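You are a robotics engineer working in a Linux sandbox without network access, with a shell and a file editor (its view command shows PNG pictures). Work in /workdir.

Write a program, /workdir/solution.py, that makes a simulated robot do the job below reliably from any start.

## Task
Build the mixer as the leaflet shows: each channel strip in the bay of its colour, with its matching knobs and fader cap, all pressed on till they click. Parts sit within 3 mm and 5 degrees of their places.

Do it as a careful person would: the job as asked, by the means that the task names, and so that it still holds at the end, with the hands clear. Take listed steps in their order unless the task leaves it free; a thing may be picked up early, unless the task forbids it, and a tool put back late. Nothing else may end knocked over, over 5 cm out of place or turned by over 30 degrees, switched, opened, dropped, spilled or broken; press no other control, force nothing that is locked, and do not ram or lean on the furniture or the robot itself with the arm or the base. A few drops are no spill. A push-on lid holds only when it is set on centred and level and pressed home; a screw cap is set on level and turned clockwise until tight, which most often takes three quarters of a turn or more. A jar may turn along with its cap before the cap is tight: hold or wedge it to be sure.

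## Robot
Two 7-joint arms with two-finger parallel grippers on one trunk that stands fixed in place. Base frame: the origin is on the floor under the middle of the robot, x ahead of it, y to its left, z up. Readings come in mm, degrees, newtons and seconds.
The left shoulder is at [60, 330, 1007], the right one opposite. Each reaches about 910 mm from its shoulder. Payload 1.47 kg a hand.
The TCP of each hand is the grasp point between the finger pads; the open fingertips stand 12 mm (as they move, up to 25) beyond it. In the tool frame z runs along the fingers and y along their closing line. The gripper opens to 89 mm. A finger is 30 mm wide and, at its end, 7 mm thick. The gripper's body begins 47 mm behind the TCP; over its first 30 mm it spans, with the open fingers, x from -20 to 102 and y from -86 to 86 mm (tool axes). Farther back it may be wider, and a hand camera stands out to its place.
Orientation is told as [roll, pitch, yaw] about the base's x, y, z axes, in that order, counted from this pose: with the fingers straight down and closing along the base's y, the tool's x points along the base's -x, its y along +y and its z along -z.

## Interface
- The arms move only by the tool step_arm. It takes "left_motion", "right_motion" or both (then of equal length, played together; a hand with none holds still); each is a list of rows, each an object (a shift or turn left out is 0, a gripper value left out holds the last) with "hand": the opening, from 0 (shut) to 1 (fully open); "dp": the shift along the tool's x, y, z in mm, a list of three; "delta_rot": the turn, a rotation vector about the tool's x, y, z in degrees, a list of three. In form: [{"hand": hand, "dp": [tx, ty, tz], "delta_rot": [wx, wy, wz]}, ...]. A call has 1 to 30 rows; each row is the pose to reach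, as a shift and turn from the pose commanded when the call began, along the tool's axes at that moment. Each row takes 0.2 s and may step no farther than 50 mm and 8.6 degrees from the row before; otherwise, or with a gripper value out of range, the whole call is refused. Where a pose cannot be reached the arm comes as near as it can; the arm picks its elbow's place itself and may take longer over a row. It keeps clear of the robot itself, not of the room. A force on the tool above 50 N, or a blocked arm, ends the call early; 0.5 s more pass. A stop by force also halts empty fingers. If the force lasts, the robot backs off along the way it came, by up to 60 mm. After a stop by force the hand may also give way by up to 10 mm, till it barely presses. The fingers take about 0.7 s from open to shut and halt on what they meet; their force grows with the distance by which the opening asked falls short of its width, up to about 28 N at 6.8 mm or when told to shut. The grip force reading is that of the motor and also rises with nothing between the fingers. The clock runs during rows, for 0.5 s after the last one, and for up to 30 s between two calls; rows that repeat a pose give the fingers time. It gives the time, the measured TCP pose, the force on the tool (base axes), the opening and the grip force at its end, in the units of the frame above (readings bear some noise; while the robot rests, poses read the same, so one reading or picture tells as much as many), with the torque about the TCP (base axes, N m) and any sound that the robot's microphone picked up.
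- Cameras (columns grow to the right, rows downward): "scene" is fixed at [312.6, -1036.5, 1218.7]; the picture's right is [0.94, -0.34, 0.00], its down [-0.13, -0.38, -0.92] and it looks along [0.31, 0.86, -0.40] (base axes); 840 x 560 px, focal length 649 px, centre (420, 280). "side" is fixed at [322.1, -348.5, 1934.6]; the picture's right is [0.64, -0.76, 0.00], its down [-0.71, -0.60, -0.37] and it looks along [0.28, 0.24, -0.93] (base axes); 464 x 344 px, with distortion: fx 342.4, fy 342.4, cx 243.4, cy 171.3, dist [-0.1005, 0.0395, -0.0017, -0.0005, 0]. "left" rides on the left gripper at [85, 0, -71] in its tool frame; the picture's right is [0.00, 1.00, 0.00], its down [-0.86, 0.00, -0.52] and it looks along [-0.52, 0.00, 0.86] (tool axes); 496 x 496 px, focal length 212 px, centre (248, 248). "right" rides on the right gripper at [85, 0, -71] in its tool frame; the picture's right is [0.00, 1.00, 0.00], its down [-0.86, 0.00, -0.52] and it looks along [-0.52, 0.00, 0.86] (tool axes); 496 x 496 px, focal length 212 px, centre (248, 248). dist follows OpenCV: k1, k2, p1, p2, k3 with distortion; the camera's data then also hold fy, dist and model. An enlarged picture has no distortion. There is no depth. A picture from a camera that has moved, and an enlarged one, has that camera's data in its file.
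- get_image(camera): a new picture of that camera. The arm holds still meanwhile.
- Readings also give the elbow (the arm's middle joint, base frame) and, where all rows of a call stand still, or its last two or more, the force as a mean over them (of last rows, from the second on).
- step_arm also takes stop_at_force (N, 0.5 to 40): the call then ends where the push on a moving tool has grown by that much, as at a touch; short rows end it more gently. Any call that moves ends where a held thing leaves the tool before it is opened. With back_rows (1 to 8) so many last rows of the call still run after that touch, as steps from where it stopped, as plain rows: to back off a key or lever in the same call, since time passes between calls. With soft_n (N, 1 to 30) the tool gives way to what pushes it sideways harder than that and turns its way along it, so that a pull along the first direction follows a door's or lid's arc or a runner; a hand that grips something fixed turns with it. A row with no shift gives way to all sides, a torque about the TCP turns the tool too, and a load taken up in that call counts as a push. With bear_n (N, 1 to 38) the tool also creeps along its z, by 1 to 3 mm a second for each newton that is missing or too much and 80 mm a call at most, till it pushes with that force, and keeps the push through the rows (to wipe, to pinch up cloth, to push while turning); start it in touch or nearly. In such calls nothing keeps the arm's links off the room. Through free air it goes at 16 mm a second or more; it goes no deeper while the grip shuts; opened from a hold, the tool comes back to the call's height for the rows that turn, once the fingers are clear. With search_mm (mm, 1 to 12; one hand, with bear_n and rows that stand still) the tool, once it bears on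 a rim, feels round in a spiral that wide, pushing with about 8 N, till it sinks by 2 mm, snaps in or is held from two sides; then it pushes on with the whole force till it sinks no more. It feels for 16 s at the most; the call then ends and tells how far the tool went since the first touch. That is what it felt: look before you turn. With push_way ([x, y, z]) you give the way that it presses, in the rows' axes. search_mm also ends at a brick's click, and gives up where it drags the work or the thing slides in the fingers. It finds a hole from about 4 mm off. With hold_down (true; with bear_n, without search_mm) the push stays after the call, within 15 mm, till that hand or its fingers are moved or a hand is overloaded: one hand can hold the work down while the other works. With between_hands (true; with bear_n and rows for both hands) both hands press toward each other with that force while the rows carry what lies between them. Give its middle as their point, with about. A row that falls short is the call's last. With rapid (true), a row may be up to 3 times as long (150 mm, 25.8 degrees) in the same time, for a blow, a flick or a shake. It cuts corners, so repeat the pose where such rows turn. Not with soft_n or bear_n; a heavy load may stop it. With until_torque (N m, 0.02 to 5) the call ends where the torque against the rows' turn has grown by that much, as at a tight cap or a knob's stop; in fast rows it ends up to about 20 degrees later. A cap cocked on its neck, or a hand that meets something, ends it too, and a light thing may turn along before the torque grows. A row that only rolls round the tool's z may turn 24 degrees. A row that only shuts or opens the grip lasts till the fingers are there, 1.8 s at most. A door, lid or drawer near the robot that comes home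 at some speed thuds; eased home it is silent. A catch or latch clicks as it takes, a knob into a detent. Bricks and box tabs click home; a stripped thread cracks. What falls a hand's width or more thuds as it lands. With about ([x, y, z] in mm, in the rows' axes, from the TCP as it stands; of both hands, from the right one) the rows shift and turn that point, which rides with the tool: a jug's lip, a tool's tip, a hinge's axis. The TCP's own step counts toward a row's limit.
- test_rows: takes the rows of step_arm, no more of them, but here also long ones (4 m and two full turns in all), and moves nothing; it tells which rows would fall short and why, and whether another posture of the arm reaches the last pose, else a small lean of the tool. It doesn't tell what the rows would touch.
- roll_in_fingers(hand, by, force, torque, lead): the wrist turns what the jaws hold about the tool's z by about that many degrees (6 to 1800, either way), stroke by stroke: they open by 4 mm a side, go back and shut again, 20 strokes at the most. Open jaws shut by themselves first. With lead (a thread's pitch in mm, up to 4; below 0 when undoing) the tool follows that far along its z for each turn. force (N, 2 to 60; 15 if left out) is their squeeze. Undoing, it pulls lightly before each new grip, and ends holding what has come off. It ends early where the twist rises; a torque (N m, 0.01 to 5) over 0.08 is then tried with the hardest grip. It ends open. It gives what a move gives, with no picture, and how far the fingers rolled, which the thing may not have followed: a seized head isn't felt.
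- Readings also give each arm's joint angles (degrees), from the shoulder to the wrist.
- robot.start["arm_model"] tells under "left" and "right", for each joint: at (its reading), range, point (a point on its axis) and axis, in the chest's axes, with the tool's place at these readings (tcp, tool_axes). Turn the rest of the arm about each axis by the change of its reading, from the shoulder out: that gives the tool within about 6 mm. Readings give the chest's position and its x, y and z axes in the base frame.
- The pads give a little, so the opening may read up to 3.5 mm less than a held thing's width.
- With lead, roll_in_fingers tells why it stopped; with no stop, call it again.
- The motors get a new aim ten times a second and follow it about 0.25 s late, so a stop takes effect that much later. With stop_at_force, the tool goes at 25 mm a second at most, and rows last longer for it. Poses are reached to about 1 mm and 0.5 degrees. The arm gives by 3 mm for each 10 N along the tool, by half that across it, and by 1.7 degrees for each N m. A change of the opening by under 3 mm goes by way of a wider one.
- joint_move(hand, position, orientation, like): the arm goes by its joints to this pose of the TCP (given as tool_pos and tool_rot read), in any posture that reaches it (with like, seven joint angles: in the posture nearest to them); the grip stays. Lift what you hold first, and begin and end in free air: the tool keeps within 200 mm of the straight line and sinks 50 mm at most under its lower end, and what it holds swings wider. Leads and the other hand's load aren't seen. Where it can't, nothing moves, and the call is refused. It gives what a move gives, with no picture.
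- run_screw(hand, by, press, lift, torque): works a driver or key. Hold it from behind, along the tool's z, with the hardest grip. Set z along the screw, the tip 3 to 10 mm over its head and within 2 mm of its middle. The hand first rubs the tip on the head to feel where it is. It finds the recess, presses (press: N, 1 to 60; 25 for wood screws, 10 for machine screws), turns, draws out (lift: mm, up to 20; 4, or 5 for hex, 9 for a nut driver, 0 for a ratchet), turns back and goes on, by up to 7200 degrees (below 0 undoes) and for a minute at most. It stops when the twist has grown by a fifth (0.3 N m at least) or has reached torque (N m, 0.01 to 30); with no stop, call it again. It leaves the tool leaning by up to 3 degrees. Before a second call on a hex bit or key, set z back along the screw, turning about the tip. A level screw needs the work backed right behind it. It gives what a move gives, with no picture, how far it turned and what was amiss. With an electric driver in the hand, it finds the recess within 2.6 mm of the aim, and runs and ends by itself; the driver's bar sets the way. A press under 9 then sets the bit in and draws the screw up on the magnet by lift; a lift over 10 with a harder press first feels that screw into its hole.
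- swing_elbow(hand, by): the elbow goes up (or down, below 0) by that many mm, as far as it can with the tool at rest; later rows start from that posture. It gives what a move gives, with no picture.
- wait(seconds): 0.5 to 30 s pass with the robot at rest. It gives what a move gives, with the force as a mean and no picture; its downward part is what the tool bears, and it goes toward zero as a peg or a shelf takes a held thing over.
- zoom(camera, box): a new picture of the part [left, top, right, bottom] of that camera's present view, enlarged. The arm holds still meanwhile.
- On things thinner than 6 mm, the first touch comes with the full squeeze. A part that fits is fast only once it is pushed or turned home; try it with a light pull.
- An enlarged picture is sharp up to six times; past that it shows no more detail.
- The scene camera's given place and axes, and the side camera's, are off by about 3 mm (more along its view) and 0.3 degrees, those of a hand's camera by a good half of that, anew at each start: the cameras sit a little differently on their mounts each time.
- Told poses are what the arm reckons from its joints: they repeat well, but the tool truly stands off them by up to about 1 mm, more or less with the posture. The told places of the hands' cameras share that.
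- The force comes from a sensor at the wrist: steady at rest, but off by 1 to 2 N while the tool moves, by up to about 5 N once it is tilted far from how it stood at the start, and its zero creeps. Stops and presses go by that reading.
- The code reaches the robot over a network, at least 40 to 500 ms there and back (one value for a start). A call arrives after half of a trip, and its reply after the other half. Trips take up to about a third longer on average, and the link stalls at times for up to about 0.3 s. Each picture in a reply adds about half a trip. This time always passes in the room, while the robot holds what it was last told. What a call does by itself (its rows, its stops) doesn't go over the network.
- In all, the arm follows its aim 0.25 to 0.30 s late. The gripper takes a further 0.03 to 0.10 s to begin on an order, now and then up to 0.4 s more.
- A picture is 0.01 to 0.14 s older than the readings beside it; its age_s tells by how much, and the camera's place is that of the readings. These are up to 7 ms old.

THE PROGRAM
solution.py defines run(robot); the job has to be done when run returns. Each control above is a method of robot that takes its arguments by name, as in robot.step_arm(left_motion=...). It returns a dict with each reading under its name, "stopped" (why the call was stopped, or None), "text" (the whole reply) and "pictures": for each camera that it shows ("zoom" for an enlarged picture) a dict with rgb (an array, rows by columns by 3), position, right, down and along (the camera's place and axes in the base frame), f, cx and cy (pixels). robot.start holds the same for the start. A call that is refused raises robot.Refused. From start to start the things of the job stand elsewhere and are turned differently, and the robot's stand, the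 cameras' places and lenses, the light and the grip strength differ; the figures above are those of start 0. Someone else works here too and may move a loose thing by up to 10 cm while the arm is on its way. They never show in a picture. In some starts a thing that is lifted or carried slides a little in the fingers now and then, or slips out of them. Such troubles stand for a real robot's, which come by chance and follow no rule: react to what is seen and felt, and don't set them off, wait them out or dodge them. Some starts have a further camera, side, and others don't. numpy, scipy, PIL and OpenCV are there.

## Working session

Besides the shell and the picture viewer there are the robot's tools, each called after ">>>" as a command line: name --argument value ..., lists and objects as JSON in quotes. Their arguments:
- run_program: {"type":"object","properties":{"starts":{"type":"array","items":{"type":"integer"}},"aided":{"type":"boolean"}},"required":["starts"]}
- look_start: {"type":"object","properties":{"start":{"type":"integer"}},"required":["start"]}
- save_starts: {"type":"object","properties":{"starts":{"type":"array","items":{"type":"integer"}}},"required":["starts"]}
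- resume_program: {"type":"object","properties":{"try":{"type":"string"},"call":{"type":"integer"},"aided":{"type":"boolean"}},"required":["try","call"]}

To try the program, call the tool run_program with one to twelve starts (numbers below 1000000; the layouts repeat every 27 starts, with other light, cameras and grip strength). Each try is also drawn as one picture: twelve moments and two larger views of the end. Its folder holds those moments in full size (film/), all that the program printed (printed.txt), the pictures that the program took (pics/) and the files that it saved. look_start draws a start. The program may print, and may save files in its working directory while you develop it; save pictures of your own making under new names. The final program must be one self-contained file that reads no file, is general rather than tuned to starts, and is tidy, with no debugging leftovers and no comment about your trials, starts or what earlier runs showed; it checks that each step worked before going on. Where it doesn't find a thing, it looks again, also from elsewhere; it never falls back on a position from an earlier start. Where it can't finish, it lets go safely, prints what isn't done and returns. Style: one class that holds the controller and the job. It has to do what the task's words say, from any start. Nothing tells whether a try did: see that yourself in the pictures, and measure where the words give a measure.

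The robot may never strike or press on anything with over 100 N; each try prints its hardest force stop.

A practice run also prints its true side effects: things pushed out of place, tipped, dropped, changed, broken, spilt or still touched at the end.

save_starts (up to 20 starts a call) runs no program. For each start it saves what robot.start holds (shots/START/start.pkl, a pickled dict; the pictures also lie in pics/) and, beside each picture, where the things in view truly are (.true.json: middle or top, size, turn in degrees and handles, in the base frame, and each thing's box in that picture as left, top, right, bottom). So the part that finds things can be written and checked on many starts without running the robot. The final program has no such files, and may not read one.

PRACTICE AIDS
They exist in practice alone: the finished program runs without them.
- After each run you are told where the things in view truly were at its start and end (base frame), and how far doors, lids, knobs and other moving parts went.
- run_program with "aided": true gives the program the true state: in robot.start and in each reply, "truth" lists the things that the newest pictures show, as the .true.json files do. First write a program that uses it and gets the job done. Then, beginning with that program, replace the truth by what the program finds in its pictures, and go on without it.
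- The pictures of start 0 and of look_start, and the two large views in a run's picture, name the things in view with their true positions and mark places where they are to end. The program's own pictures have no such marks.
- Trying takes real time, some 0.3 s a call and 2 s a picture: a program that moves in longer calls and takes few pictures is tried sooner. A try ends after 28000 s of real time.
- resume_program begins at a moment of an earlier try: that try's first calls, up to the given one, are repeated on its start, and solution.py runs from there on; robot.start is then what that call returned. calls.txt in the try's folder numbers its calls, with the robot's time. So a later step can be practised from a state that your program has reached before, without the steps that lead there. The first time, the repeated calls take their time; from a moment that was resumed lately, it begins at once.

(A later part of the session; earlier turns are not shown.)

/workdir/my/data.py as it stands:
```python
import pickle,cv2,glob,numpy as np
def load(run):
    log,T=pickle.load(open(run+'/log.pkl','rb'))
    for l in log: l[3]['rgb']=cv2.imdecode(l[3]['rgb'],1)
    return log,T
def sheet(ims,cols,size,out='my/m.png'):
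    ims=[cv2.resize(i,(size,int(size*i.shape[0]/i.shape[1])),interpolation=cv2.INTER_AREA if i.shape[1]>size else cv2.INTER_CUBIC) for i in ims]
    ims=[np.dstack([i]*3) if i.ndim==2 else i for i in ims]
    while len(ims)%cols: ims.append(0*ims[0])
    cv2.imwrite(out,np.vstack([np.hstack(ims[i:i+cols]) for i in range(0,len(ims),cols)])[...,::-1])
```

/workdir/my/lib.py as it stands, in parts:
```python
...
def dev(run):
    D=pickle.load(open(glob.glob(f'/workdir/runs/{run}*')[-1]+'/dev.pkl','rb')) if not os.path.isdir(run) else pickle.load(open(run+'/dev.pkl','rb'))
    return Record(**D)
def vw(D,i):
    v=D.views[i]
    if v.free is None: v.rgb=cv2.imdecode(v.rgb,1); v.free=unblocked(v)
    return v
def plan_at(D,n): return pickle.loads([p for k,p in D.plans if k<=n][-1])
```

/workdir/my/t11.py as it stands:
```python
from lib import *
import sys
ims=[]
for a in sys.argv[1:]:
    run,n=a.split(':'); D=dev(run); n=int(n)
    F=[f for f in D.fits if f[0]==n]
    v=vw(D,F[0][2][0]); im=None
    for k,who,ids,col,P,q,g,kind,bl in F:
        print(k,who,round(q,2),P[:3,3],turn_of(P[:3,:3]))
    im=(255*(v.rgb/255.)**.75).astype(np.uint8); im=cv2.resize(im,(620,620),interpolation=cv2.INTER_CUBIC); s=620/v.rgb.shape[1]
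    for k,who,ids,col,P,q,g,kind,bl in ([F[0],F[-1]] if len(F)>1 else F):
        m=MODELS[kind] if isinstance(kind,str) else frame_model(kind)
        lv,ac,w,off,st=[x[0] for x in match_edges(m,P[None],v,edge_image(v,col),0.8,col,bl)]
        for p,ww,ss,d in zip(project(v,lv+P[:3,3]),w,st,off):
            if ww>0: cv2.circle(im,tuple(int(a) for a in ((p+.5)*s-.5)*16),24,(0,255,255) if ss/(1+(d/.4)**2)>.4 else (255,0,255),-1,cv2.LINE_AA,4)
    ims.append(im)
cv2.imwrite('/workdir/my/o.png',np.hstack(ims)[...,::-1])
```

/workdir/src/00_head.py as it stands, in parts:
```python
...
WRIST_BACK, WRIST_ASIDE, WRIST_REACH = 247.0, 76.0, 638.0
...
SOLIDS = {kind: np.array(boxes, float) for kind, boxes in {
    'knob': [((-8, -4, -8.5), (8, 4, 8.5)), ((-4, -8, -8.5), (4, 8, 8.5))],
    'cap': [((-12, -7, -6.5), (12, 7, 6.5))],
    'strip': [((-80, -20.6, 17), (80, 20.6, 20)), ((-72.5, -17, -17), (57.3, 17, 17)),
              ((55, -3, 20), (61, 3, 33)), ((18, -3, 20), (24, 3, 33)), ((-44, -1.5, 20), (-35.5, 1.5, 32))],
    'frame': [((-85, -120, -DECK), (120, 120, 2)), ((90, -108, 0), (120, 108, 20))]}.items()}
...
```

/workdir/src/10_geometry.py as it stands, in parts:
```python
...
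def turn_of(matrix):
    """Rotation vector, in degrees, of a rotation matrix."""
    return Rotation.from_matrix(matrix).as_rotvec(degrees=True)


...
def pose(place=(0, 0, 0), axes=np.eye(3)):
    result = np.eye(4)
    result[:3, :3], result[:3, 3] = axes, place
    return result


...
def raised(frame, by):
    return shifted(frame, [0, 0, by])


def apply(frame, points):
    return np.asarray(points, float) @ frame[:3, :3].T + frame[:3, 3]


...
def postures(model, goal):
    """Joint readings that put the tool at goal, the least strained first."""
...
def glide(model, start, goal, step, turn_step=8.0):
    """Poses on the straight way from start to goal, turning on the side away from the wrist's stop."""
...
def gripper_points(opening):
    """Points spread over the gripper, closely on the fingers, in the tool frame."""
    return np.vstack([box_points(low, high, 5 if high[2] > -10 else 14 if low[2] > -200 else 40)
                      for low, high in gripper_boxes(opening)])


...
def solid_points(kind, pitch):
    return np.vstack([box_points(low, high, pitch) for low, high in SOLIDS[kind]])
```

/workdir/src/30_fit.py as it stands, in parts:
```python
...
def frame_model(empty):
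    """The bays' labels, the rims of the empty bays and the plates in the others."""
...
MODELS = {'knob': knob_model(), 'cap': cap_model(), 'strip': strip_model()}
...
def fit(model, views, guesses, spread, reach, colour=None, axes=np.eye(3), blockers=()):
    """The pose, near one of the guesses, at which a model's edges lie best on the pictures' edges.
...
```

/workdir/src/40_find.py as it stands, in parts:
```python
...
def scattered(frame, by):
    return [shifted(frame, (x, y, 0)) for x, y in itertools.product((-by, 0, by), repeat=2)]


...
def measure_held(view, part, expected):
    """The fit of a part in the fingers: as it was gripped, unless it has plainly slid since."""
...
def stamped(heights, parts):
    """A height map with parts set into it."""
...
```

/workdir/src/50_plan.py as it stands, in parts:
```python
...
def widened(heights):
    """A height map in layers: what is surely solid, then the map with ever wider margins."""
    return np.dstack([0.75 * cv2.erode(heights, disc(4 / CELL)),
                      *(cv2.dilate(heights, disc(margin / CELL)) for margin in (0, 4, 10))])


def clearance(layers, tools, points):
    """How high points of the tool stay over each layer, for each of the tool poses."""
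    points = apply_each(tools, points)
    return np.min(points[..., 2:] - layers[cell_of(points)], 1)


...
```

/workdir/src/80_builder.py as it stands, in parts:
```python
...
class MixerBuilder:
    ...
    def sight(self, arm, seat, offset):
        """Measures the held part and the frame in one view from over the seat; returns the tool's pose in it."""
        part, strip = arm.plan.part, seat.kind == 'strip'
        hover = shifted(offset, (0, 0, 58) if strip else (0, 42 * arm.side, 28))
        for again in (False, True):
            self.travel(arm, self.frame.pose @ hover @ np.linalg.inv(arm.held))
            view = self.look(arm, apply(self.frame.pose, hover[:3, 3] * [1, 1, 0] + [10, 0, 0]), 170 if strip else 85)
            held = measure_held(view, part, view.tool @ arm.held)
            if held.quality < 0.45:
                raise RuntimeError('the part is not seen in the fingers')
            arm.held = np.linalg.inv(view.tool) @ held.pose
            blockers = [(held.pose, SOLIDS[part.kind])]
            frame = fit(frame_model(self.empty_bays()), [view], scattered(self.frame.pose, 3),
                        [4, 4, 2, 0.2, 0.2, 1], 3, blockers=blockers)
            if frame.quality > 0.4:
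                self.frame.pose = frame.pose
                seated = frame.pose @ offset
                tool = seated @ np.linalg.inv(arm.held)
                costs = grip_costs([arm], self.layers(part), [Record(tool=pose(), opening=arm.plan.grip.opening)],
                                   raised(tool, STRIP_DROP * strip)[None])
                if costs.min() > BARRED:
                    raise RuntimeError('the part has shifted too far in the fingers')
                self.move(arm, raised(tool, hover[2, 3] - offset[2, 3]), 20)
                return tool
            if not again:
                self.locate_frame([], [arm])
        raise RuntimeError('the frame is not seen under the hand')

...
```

```bash
cd /workdir; sed -n 263,274p runs/018_start277/calls.txt | tr '\n' ';'; cat > my/t13.py <<'EOF'
from lib import *
def stretch(arm,T):
    way=T[:3,3]-WRIST_BACK*T[:3,2]-arm.points[0]
    return np.hypot(way@T[:3,2],np.linalg.norm(np.cross(way,T[:3,2]))-WRIST_ASIDE)
for run,n in (('018_start277',259),('018_start293',261)):
    D=dev(run); frame,seats,loose,seat,plan=plan_at(D,n); arm=plan.arm
    layers=widened(stamped(D.clutter.astype(np.float32),[frame]+[p for p in loose if p is not plan.part]))
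    A=raised(plan.part.pose@plan.grip.tool,20); Z=raised(plan.goal@plan.grip.tool,58)
    pts=np.vstack([gripper_points(41),apply(np.linalg.inv(plan.grip.tool),solid_points('strip',5))])
    way=np.array([A,*glide(arm,A,Z,20)]); g=clearance(layers,way,pts)[:,-1]; h=np.max(way[:,2,3]-g)+18; print(h,Z[:3,3])
    A[2,3]=Z[2,3]=h
    for T in [A,*glide(arm,A,Z,60)]: print(T[:3,3],round(stretch(arm,T)),postures(arm,T)[:2].round().tolist())
EOF
cd my; python t13.py
```

```text
263 388.2 s zoom;264 389.6 s step_arm;265 391.6 s step_arm;266 393.5 s step_arm;267 395.4 s step_arm;268 396.9 s step_arm;269 398.4 s joint_move;270 399.8 s joint_move;271 401.3 s joint_move;272 402.7 s joint_move;273 403.7 s step_arm;274 405.8 s joint_move;113.7085919270433 [ 774.55 -134.26  117.66]
[676.94 274.98 113.71] 376 [[11.0, 30.0, -1.0, 132.0, 12.0, -42.0, -3.0], [11.0, 30.0, -1.0, 132.0, 12.0, -42.0, -3.0]]
[689.14 223.82 113.71] 394 [[20.0, 33.0, -3.0, 127.0, 22.0, -40.0, -7.0], [20.0, 33.0, -3.0, 127.0, 22.0, -40.0, -7.0]]
[701.34 172.67 113.71] 417 [[28.0, 36.0, -5.0, 119.0, 34.0, -37.0, -12.0], [28.0, 36.0, -5.0, 119.0, 34.0, -37.0, -12.0]]
[713.54 121.51 113.71] 445 [[36.0, 41.0, -7.0, 110.0, 47.0, -33.0, -20.0], [36.0, 41.0, -7.0, 110.0, 47.0, -33.0, -20.0]]
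[725.74  70.36 113.71] 476 [[40.0, 47.0, -6.0, 95.0, 65.0, -31.0, -37.0], [40.0, 47.0, -6.0, 95.0, 65.0, -31.0, -37.0]]
[737.94  19.2  113.71] 510 [[36.0, 56.0, 7.0, 73.0, 82.0, -37.0, -64.0], [36.0, 56.0, 7.0, 73.0, 82.0, -37.0, -64.0]]
[750.15 -31.95 113.71] 547 [[70.0, 67.0, -54.0, 88.0, 18.0, -2.0, 42.0], [70.0, 67.0, -54.0, 88.0, 18.0, -2.0, 42.0]]
[762.35 -83.1  113.71] 586 [[45.0, 57.0, -19.0, 68.0, -69.0, 21.0, 100.0], [45.0, 57.0, -19.0, 68.0, -69.0, 21.0, 100.0]]
[ 774.55 -134.26  113.71] 627 [[45.0, 68.0, -18.0, 49.0, -54.0, 27.0, 86.0], [45.0, 68.0, -18.0, 49.0, -54.0, 27.0, 86.0]]
110.23643126584662 [ 773.91 -133.81  114.21]
[655.34 275.01 110.24] 355 [[12.0, 29.0, -1.0, 136.0, 15.0, -45.0, -3.0], [12.0, 29.0, -1.0, 136.0, 15.0, -45.0, -3.0]]
[670.16 223.9  110.24] 377 [[21.0, 32.0, -3.0, 130.0, 25.0, -43.0, -7.0], [21.0, 32.0, -3.0, 130.0, 25.0, -43.0, -7.0]]
[684.98 172.8  110.24] 403 [[30.0, 35.0, -4.0, 122.0, 36.0, -40.0, -12.0], [30.0, 35.0, -4.0, 122.0, 36.0, -40.0, -12.0]]
[699.8  121.7  110.24] 433 [[37.0, 40.0, -6.0, 112.0, 48.0, -36.0, -21.0], [37.0, 40.0, -6.0, 112.0, 48.0, -36.0, -21.0]]
[714.62  70.6  110.24] 466 [[40.0, 46.0, -5.0, 98.0, 64.0, -34.0, -36.0], [40.0, 46.0, -5.0, 98.0, 64.0, -34.0, -36.0]]
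[729.45  19.5  110.24] 503 [[37.0, 56.0, 6.0, 76.0, 81.0, -38.0, -60.0], [37.0, 56.0, 6.0, 76.0, 81.0, -38.0, -60.0]]
[744.27 -31.61 110.24] 542 [[72.0, 67.0, -55.0, 89.0, 20.0, -2.0, 42.0], [72.0, 67.0, -55.0, 89.0, 20.0, -2.0, 42.0]]
[759.09 -82.71 110.24] 583 [[45.0, 56.0, -18.0, 68.0, -71.0, 21.0, 102.0], [45.0, 56.0, -18.0, 68.0, -71.0, 21.0, 102.0]]
[ 773.91 -133.81  110.24] 626 [[45.0, 68.0, -18.0, 49.0, -55.0, 27.0, 87.0], [45.0, 68.0, -18.0, 49.0, -55.0, 27.0, 87.0]]
```

```bash
cd /workdir; cat > my/t14.py <<'EOF'
from lib import *
for run in ('270','271','275','277','289','293'):
    D=dev('018_start'+run); F=D.fits; L=open(f'/workdir/runs/018_start{run}/printed.txt').read().split('\n')
    for i,(n,who,ids,col,P,q,g,kind,bl) in enumerate(F):
        if who=='measure_held' and kind=='strip' and F[i+2][1]=='sight':
            v=vw(D,ids[0]); H=F[i+2][8][0][0]; Fr=F[i+2][4]
            e=np.array(g[4]); h=measure_held(v,Record(kind='strip',colour=col),e)
            f=fit(frame_model(F[i+2][7]),[v],scattered(Fr,3),[4,4,2,.2,.2,1],3,blockers=[(h.pose,SOLIDS['strip'])])
            res=[l for l in L if l.startswith('[') and n<int(l[1:l.index(']')])<n+10 and ('snap' in l or 'move lower' in l)][:1]
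            print(run,n,v.hand[0],col[:3],'t%.0f'%np.degrees(np.arcsin(v.tool[2,0])),'q%.2f %.2f'%(h.quality,f.quality),'held new-old',(h.pose-H)[:3,3].round(1),'new-exp',(h.pose-e)[:3,3].round(1),'frame',(f.pose-Fr)[:3,3].round(1),'aim err x %.1f'%-((f.pose-Fr)[0,3]+.4-(h.pose-H)[0,3]),'SNAP' if res and 'snap' in res[0] else res and res[0][20:42])
EOF
cd my; python t14.py
```

```text
270 177 l gre t38 q0.76 0.77 held new-old [-0.2 -0.   0.5] new-exp [-0.1  0.9  0.1] frame [-0.   0.   0.1] aim err x -0.6 SNAP
270 283 l yel t45 q0.78 0.65 held new-old [ 0.3 -0.  -0.2] new-exp [-0.3  0.6  0.3] frame [0.1 0.2 0.4] aim err x -0.3 SNAP
270 305 l red t30 q0.76 0.66 held new-old [-0.5 -0.   1.1] new-exp [ 0.2  0.7 -0.2] frame [ 0.1 -0.   0.3] aim err x -1.0 SNAP
270 332 l whi t45 q0.75 0.70 held new-old [ 0.3  0.  -0.4] new-exp [ 0.6  1.1 -0.2] frame [ 0.4 -0.3  0.1] aim err x -0.5 SNAP
270 361 l blu t45 q0.80 0.67 held new-old [-0.8 -0.1  1.1] new-exp [-0.1  0.7  0.2] frame [ 0.1 -0.6  0.2] aim err x -1.3 SNAP
271 215 r gre t30 q0.80 0.89 held new-old [-0.6 -0.1  1.4] new-exp [-1.2  1.4  0.4] frame [ 0.1 -0.   0.2] aim err x -1.1 SNAP
271 264 r yel t30 q0.85 0.80 held new-old [-0.3 -0.   0.6] new-exp [-1.9  1.1 -0. ] frame [0.1 0.1 0.2] aim err x -0.8 SNAP
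271 289 l red t45 q0.74 0.63 held new-old [-0.6 -0.   1. ] new-exp [ 0.3  0.7 -0.1] frame [0.1 0.  0.3] aim err x -1.0 SNAP
271 321 r whi t60 q0.83 0.84 held new-old [-0.3  0.   0.3] new-exp [0.5 1.6 0.4] frame [-0.4 -1.   0.8] aim err x -0.3 SNAP
271 377 r blu t30 q0.82 0.80 held new-old [-0.3  0.   0.7] new-exp [-0.7  1.2  0.3] frame [ 0.3 -0.4 -0.2] aim err x -1.0 SNAP
275 177 l gre t38 q0.79 0.85 held new-old [-0.3 -0.   0.6] new-exp [ 0.2 -0.5  0.1] frame [ 0.1 -0.   0.1] aim err x -0.7 SNAP
275 251 l yel t30 q0.82 0.80 held new-old [-0.1 -0.   0.3] new-exp [ 0.6 -0.6  0.1] frame [0.1 0.1 0.2] aim err x -0.6 SNAP
275 272 l red t30 q0.84 0.77 held new-old [-0.2 -0.   0.6] new-exp [ 0.4 -0.6 -0.1] frame [0.2 0.2 0.1] aim err x -0.9 SNAP
275 297 l whi t45 q0.86 0.79 held new-old [ 0.1 -0.  -0.1] new-exp [ 0.1 -0.5  0.2] frame [ 0.  -0.8  0.5] aim err x -0.3 SNAP
275 325 l blu t45 q0.86 0.76 held new-old [-0.3  0.   0.7] new-exp [-0.3 -0.6  0.1] frame [ 0.2 -0.4 -0. ] aim err x -1.0 SNAP
277 198 l gre t44 q0.83 0.86 held new-old [-0.2  0.   0.4] new-exp [ 0.4 -0.2  0. ] frame [ 0.  -0.   0.2] aim err x -0.7 SNAP
277 229 l yel t45 q0.89 0.81 held new-old [-0.2 -0.   0.4] new-exp [ 0.4 -0.5  0.7] frame [0.1 0.1 0.2] aim err x -0.6 SNAP
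277 250 l red t38 q0.86 0.80 held new-old [-0.4  0.   0.8] new-exp [-0.2 -0.3  0.8] frame [0.1 0.1 0. ] aim err x -0.9 SNAP
277 303 r whi t15 q0.66 0.79 held new-old [0. 0. 0.] new-exp [ 1.4  1.7 -0.2] frame [ 0.1 -0.4 -0.2] aim err x -0.5 SNAP
277 330 l blu t45 q0.85 0.78 held new-old [-0.5 -0.   0.7] new-exp [-0.4  0.   0.3] frame [ 1.2  0.8 -1.8] aim err x -2.1 err [ 0.4  0.7 12.6] F
277 337 l blu t45 q0.78 0.74 held new-old [0.  0.  0.2] new-exp [-1.4 -0.1 -1.3] frame [ 1.4  0.7 -2.1] aim err x -1.7 []
277 373 r blu t45 q0.79 0.75 held new-old [-0.6  0.   1. ] new-exp [ 0.9  1.  -0. ] frame [ 1.1 -0.4 -1.3] aim err x -2.1 err [ 4.  -0.4  5.6] F
277 381 r blu t44 q0.75 0.73 held new-old [-0.7  0.   1.7] new-exp [-2.5  0.3  1.1] frame [ 1.5  0.8 -2.2] aim err x -2.7 []
289 174 r gre t38 q0.81 0.85 held new-old [-0.5  0.   1. ] new-exp [ 0.2  2.4 -0.1] frame [ 0.  -0.   0.2] aim err x -0.9 SNAP
289 221 l yel t38 q0.79 0.74 held new-old [-0.  -0.   0.1] new-exp [ 1.2 -0.   0. ] frame [0.1 0.1 0.3] aim err x -0.5 SNAP
289 243 l red t38 q0.80 0.72 held new-old [-0.3 -0.   0.7] new-exp [-0.2 -0.2  0.1] frame [0.1 0.  0.2] aim err x -0.8 SNAP
289 271 l whi t60 q0.79 0.76 held new-old [ 0.2  0.1 -0.3] new-exp [0.8 0.1 0.6] frame [ 0.6  0.1 -0.3] aim err x -0.9 SNAP
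289 301 l blu t45 q0.78 0.72 held new-old [-1.2 -0.1 -1.5] new-exp [ 1.5  0.  -2. ] frame [ 2.1  1.1 -3. ] aim err x -3.8 []
289 337 r blu t45 q0.83 0.74 held new-old [-0.3  0.   0.5] new-exp [ 0.9  2.2 -0. ] frame [ 1.7  0.7 -2.3] aim err x -2.4 []
293 180 l gre t45 q0.78 0.74 held new-old [-0.3 -0.   0.5] new-exp [-0.4 -0.   1. ] frame [-0.1  0.   0. ] aim err x -0.6 SNAP
293 228 r yel t38 q0.89 0.81 held new-old [-0.1 -0.   0.3] new-exp [ 1.9 -0.9  0.1] frame [0.  0.1 0.2] aim err x -0.5 SNAP
293 252 l red t38 q0.81 0.71 held new-old [-0.4 -0.   0.7] new-exp [ 0.2  0.1 -0.1] frame [0.1 0.1 0.3] aim err x -0.8 SNAP
293 303 r whi t15 q0.70 0.80 held new-old [ 0.  -0.   0.1] new-exp [-1.2 -1.2 -0. ] frame [ 0.1 -0.  -0.3] aim err x -0.5 SNAP
293 329 l blu t45 q0.76 0.67 held new-old [-0.7 -0.1  1.1] new-exp [ 0.9 -0.2 -4.6] frame [ 0.2 -0.5  0.3] aim err x -1.3 err [3.2 0.  8.3] F [0
293 337 l blu t45 q0.80 0.66 held new-old [-0.1  0.   0.2] new-exp [-2.4  0.1 -2.5] frame [ 0.3 -0.6  0. ] aim err x -0.8 err [3.4 0.4 5.1] F [0
293 345 l blu t50 q0.80 0.67 held new-old [ 0.  -0.  -0.6] new-exp [-2.4  0.1 -0.9] frame [ 0.5 -0.6  0. ] aim err x -0.8 err [3.  0.1 6.9] F [0
```

```bash
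cd /workdir; sed -n 62,67p runs/018_start293/printed.txt | cut -c1-150; cat > my/t14.py <<'EOF'
from lib import *
for run in ('270','271','277','289','293'):
    D=dev('018_start'+run); F=D.fits; out=[]
    for i,(n,who,ids,col,P,q,g,kind,bl) in enumerate(F):
        if who=='measure_held' and kind=='strip' and F[i+2][1]=='sight':
            v=vw(D,ids[0]); e=np.array(g[4]); ax=v.tool[:3,:3]
            a=fit(MODELS['strip'],[v],g,[3,3,3,.7,.7,2],3,col)
            b=fit(MODELS['strip'],[v],F[i+1][6],[4,3,4,2,8,2],4,col,ax)
            out.append('%d: %.0f %s | %.0f %s'%(n,a.score,turn_of(a.pose[:3,:3]).round(1),b.score,turn_of(b.pose[:3,:3]).round(1)))
    print(run,*out,sep='\n   ')
EOF
cd my; python t14.py; python t11.py 018_start293:329 018_start293:345
```

```text
[311]    move press err [ 0.4 -0.   7.5] F [0.2, -0.5, 0.4]
[312] PLAN blue strip t 486.7 left [584.  395.1  24.8] h101 t45 open 53 sw 0 -> SEAT h-0 t45 cost 1.9
[319]    fit pick_up q0.84 s29 d [-0.6 -0.8 -0.5] [ 0.4  0.1 -0. ] at [583.4 394.3  24.4]
[329]    fit measure_held q0.83 s23 d [ 1.6 -0.1 -5.7] [ 0.  -0.3  0.2] at [791.7 -93.5  77.1]
[329]    fit measure_held q0.85 s24 d [ 0.1 -0.1 -5.2] [  0.2 -21.7   0.1] at [791.6 -93.4  76.2]
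[329]    fit sight q0.57 s19 d [-0.5  1.4  0.7] [-0.   0.   0.1] at [782.  -49.9  41.9]
270
   177: 23 [ 0.2 -0.1 -0. ] | 24 [ 0.3  0.  -0. ]
   283: 23 [-0.2 -0.1  0.2] | 23 [-0.4 -0.   0.2]
   305: 26 [ 0.1 -0.3  0.3] | 26 [0.1 0.  0.3]
   332: 24 [ 0.  -0.2 -0.2] | 24 [ 0.1 -0.3 -0.2]
   361: 25 [-0.1 -0.7  0.1] | 26 [-0.1 -2.   0.1]
271
   215: 27 [0.2 0.3 0.1] | 27 [0.2 0.3 0.1]
   264: 32 [-0.2  0.   0.1] | 32 [-0.  -0.2  0.1]
   289: 22 [-0.  -0.  -0.1] | 23 [ 0.1 -1.2 -0.1]
   321: 25 [ 0.2 -0.5  0.9] | 26 [ 0.4 -0.7  0.9]
   377: 30 [-0.  -0.1  0.1] | 31 [-0.  -0.4  0.1]
277
   198: 27 [-0.1  0.6  0.1] | 28 [-0.2  0.6  0.1]
   229: 31 [0.1 0.4 0.2] | 31 [0.1 0.7 0.2]
   250: 29 [-0.   0.5 -0.4] | 29 [ 0.1  0.8 -0.4]
   303: 22 [ 0.  -0.1  0.3] | 22 [-0.1 -0.1  0.3]
   330: 28 [ 0.2  0.1 -0. ] | 29 [ 0.4 -0.2 -0. ]
   337: 24 [-0.2  1.2  0.2] | 28 [-0.   2.6  0.2]
   373: 26 [ 0.1  0.  -0.2] | 27 [-0.4 -0.8 -0.2]
   381: 9 [0.1 0.8 0.7] | 24 [-0.5  6.3 -0.1]
289
   174: 28 [-0.1  0.1  0.5] | 28 [0.  0.1 0.5]
   221: 26 [-0.2 -0.2  0. ] | 27 [ 0.2 -0.6  0. ]
   243: 26 [-0.  -0.1 -0.1] | 27 [-0.1  0.  -0.1]
   271: 24 [-0.3 -0.4 -0.1] | 25 [-0.2 -1.1 -0.1]
   301: 11 [-0.1 -0.2 -0.2] | 25 [-0.3 -4.4 -0.3]
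   337: 27 [-0.5  0.1 -0.7] | 27 [-1.1 -0.6 -0.7]
293
   180: 21 [ 0.  -0.4  0.2] | 21 [-0.  -0.7  0.2]
   228: 31 [ 0.1 -0.2 -0. ] | 31 [ 0.1 -0.2 -0.1]
   252: 26 [-0.  -0.3  0.1] | 27 [-0.  -1.2  0.1]
   303: 23 [-0.  -0.1  0.1] | 23 [ 0.1 -0.2  0.1]
   329: 24 [ 0.1 -0.4  0.4] | 29 [ 0.2 -2.3  0.3]
   337: 13 [ 0.3 -0.   0.8] | 27 [ 0.4  5.6 -0.1]
   345: 13 [0.1 0.4 0.6] | 26 [-0.3  5.8 -0. ]
329 measure_held 0.83 [791.68 -93.48  77.14] [ 0.12 -0.49  0.36]
329 measure_held 0.85 [791.6  -93.44  76.19] [ 0.19 -1.83  0.32]
329 sight 0.57 [782.03 -49.94  41.86] [ 0.02 -0.03  0.03]
345 measure_held 0.61 [789.03 -91.18  84.21] [0.07 0.33 0.63]
345 measure_held 0.88 [786.87 -91.57  82.8 ] [-0.2   6.29 -0.09]
345 sight 0.56 [781.26 -49.71  41.96] [ 0.07 -0.03 -0.13]
```

View /workdir/my/o.png

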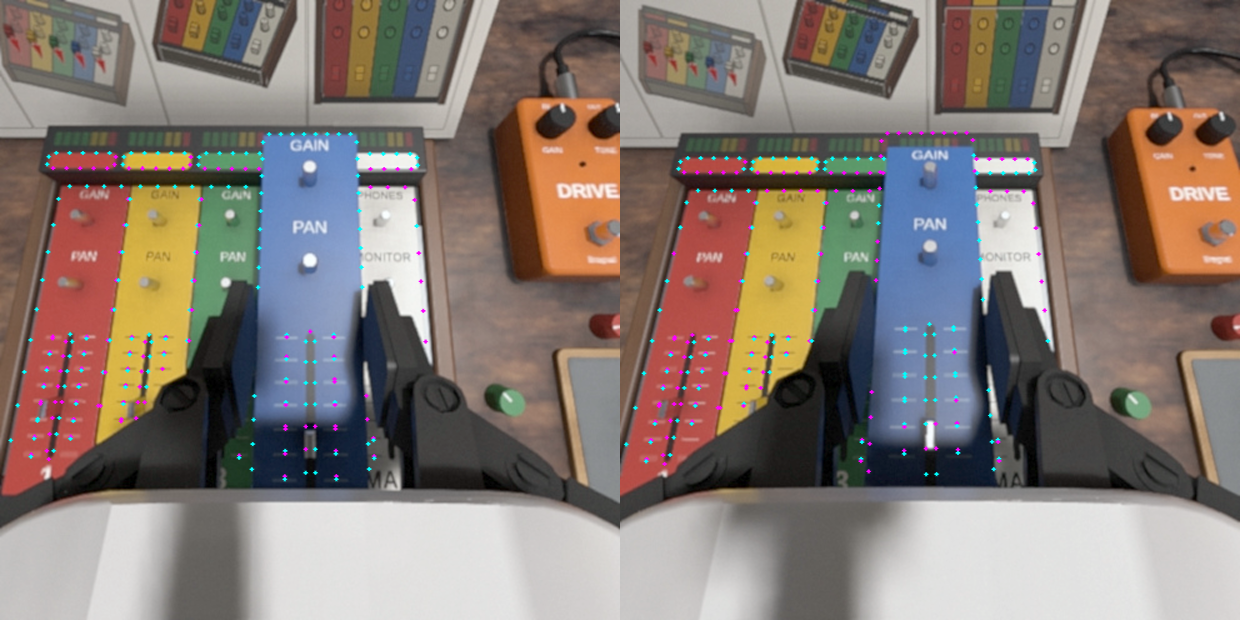

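```bash
cd /workdir && wc -l src/*.py && cat my/build.sh my/debug.py my/rep.sh
```

```text
   56 src/00_head.py
  169 src/10_geometry.py
  151 src/20_views.py
  191 src/30_fit.py
  168 src/40_find.py
  157 src/50_plan.py
  505 src/80_builder.py
 1397 total
#!/bin/sh
cd /workdir; cat src/*.py > solution.py
[ "$1" = dev ] && cat my/debug.py >> solution.py
python -c "import solution" && rm -rf __pycache__; wc -l solution.py


# ===== DEV ONLY =====
import pickle, time, sys, traceback
np.set_printoptions(suppress=True, precision=1, linewidth=170)
_S = Record(n=0, k=0, b=None, truth=None)
def _p(*a): print(f'[{_S.n}]', *a)
def _d(T): return f"{T[:3,3]} {Rotation.from_matrix(T[:3,:3]).as_euler('xyz',degrees=True)}"
def _t(T): return 'h%.0f t%.0f' % (heading_of(T), np.degrees(np.arcsin(T[2, 0])))
_call = MixerBuilder.call
def call(self, control, **a):
    _S.b = self
    try: r = _call(self, control, **a)
    except self.robot.Refused as e:
        _p('REFUSED', control, str(e)[:200]); raise
    _S.n += 1
    if r.get('truth'): _S.truth = r['truth']
    ex = [l for l in r['text'].split('\n') if l and l != r['stopped'] and not l.startswith(('t:', 'left_', 'right_', 'chest', 'left joints', 'right joints', 'stops so')) and 'times; it has' not in l and l != 'taken']
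    if control in ('step_arm', 'joint_move') and (ex or r['stopped']):
        h = a.get('hand') or ('left' if 'left_motion' in a else 'right')
        _p('  ', control, (r['stopped'] or '').replace('the force on the tool changed by as much as was asked; the commanded pose now lies on the row\'s line, as far along as the tool got', 'TOUCH'), '|', ' / '.join(ex)[:230], 'F', r[h + '_wrist_force'], 'w', r[h + '_gripper_width'])
    return r
MixerBuilder.call = call
_fit = fit
def fit(model, views, guesses, spread, reach, colour=None, axes=np.eye(3), blockers=()):
    r = _fit(model, views, guesses, spread, reach, colour, axes, blockers)
    who = sys._getframe(1).f_code.co_name
    if who not in ('measure_small', 'measure_strip'):
        g = np.array(guesses).reshape(-1, 4, 4); g0 = g[len(g) // 2].copy(); g0[:3, 3] = g[:, :3, 3].mean(0)
        _p('   fit', who, 'q%.2f s%.0f' % (r.quality, r.score), 'd', r.pose[:3, 3] - g0[:3, 3], turn_of(r.pose[:3, :3] @ g0[:3, :3].T), 'at', r.pose[:3, 3])
    _LOG.append((_S.n, who, [v.id for v in views], colour, r.pose, r.quality, np.array(guesses)[:200] if who not in ('measure_small', 'measure_strip') else None,
                 next((k for k, m in MODELS.items() if m is model), None) or (_S.b.empty_bays()), blockers))
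    return r
_LOG, _VIEWS, _PLANS = [], [], []
_look = MixerBuilder.look
def look(self, arm, *a):
    v = _look(self, arm, *a); v.id = len(_VIEWS); v.n = _S.n; v.hand = arm.hand; v.truth = _S.truth; _VIEWS.append(v); return v
MixerBuilder.look = look
def _wrap(name, show):
    f = getattr(MixerBuilder, name)
    def g(self, *a, **k):
        r = f(self, *a, **k); show(self, r, *a); return r
    setattr(MixerBuilder, name, g)
_wrap('inspect', lambda s, r, c, near, strip: _p('inspect', c, near[:3, 3], 'q', '%.2f' % (_LOG[-1][5] if strip else max(l[5] for l in _LOG[-8:] if l[1] == 'measure_small')), r and (r.kind + ' ' + _d(r.pose))))
_wrap('survey', lambda s, r: _p('survey', [(a.hand, float(round(a.desk, 1)), a.correction[:3, 3]) for a in s.arms]))
def _plan(s, r, seat):
    _p('PLAN', seat.name, 't', s.readings['t'], r and f"{r.arm.hand} {r.part.pose[:3,3]} {_t(r.part.pose @ r.grip.tool)} open {r.grip.opening} sw {r.grip.swing} -> {'SEAT ' + _t(r.goal @ r.grip.tool) if r.into_seat else r.goal[:3,3]} cost {r.cost:.1f}")
    _PLANS.append((_S.n, pickle.dumps((s.frame, s.seats, s.loose, seat, r))))
_wrap('choose', _plan)
_move = MixerBuilder.move
def move(self, arm, goal, step=40, **o):
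    r = _move(self, arm, goal, step, **o); who = sys._getframe(1).f_code.co_name
    e = self.measured(arm)[:3, 3] - goal[:3, 3]
    if who in ('press_on', 'press') or not r or np.linalg.norm(e) > 2.5: _p('   move', who, 'err', e, 'F', self.readings[arm.hand + '_wrist_force'])
    return r
MixerBuilder.move = move
def run(robot):
    b = MixerBuilder(robot)
    try: b.run()
    except BaseException: traceback.print_exc(file=sys.stdout)
    for v in _VIEWS: v.rgb = cv2.imencode('.jpg', v.rgb, [cv2.IMWRITE_JPEG_QUALITY, 97, cv2.IMWRITE_JPEG_SAMPLING_FACTOR, cv2.IMWRITE_JPEG_SAMPLING_FACTOR_444])[1]; v.free = None
    pickle.dump(dict(views=_VIEWS, fits=_LOG, plans=_PLANS, clutter=b.clutter.astype(np.int16), arms=b.arms, area=b.area), open('dev.pkl', 'wb'))
    _p('END', 'OK' if b.seats and all(s.done for s in b.seats) else 'INCOMPLETE', 't', b.readings['t'], 'pics', len(_VIEWS))
#!/bin/sh
# usage: rep.sh 018  -> condensed report of troubles
for d in /workdir/runs/$1_*; do echo "== $(basename $d) $(grep -c PLAN $d/printed.txt) plans; $(grep END $d/printed.txt)"; grep -nE '^[A-Za-z]|Error|REFUSED|^  File|PLAN .* None' $d/printed.txt | grep -v "mixer is built" | cut -c1-${3:-150} | head -${2:-8}; done
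```

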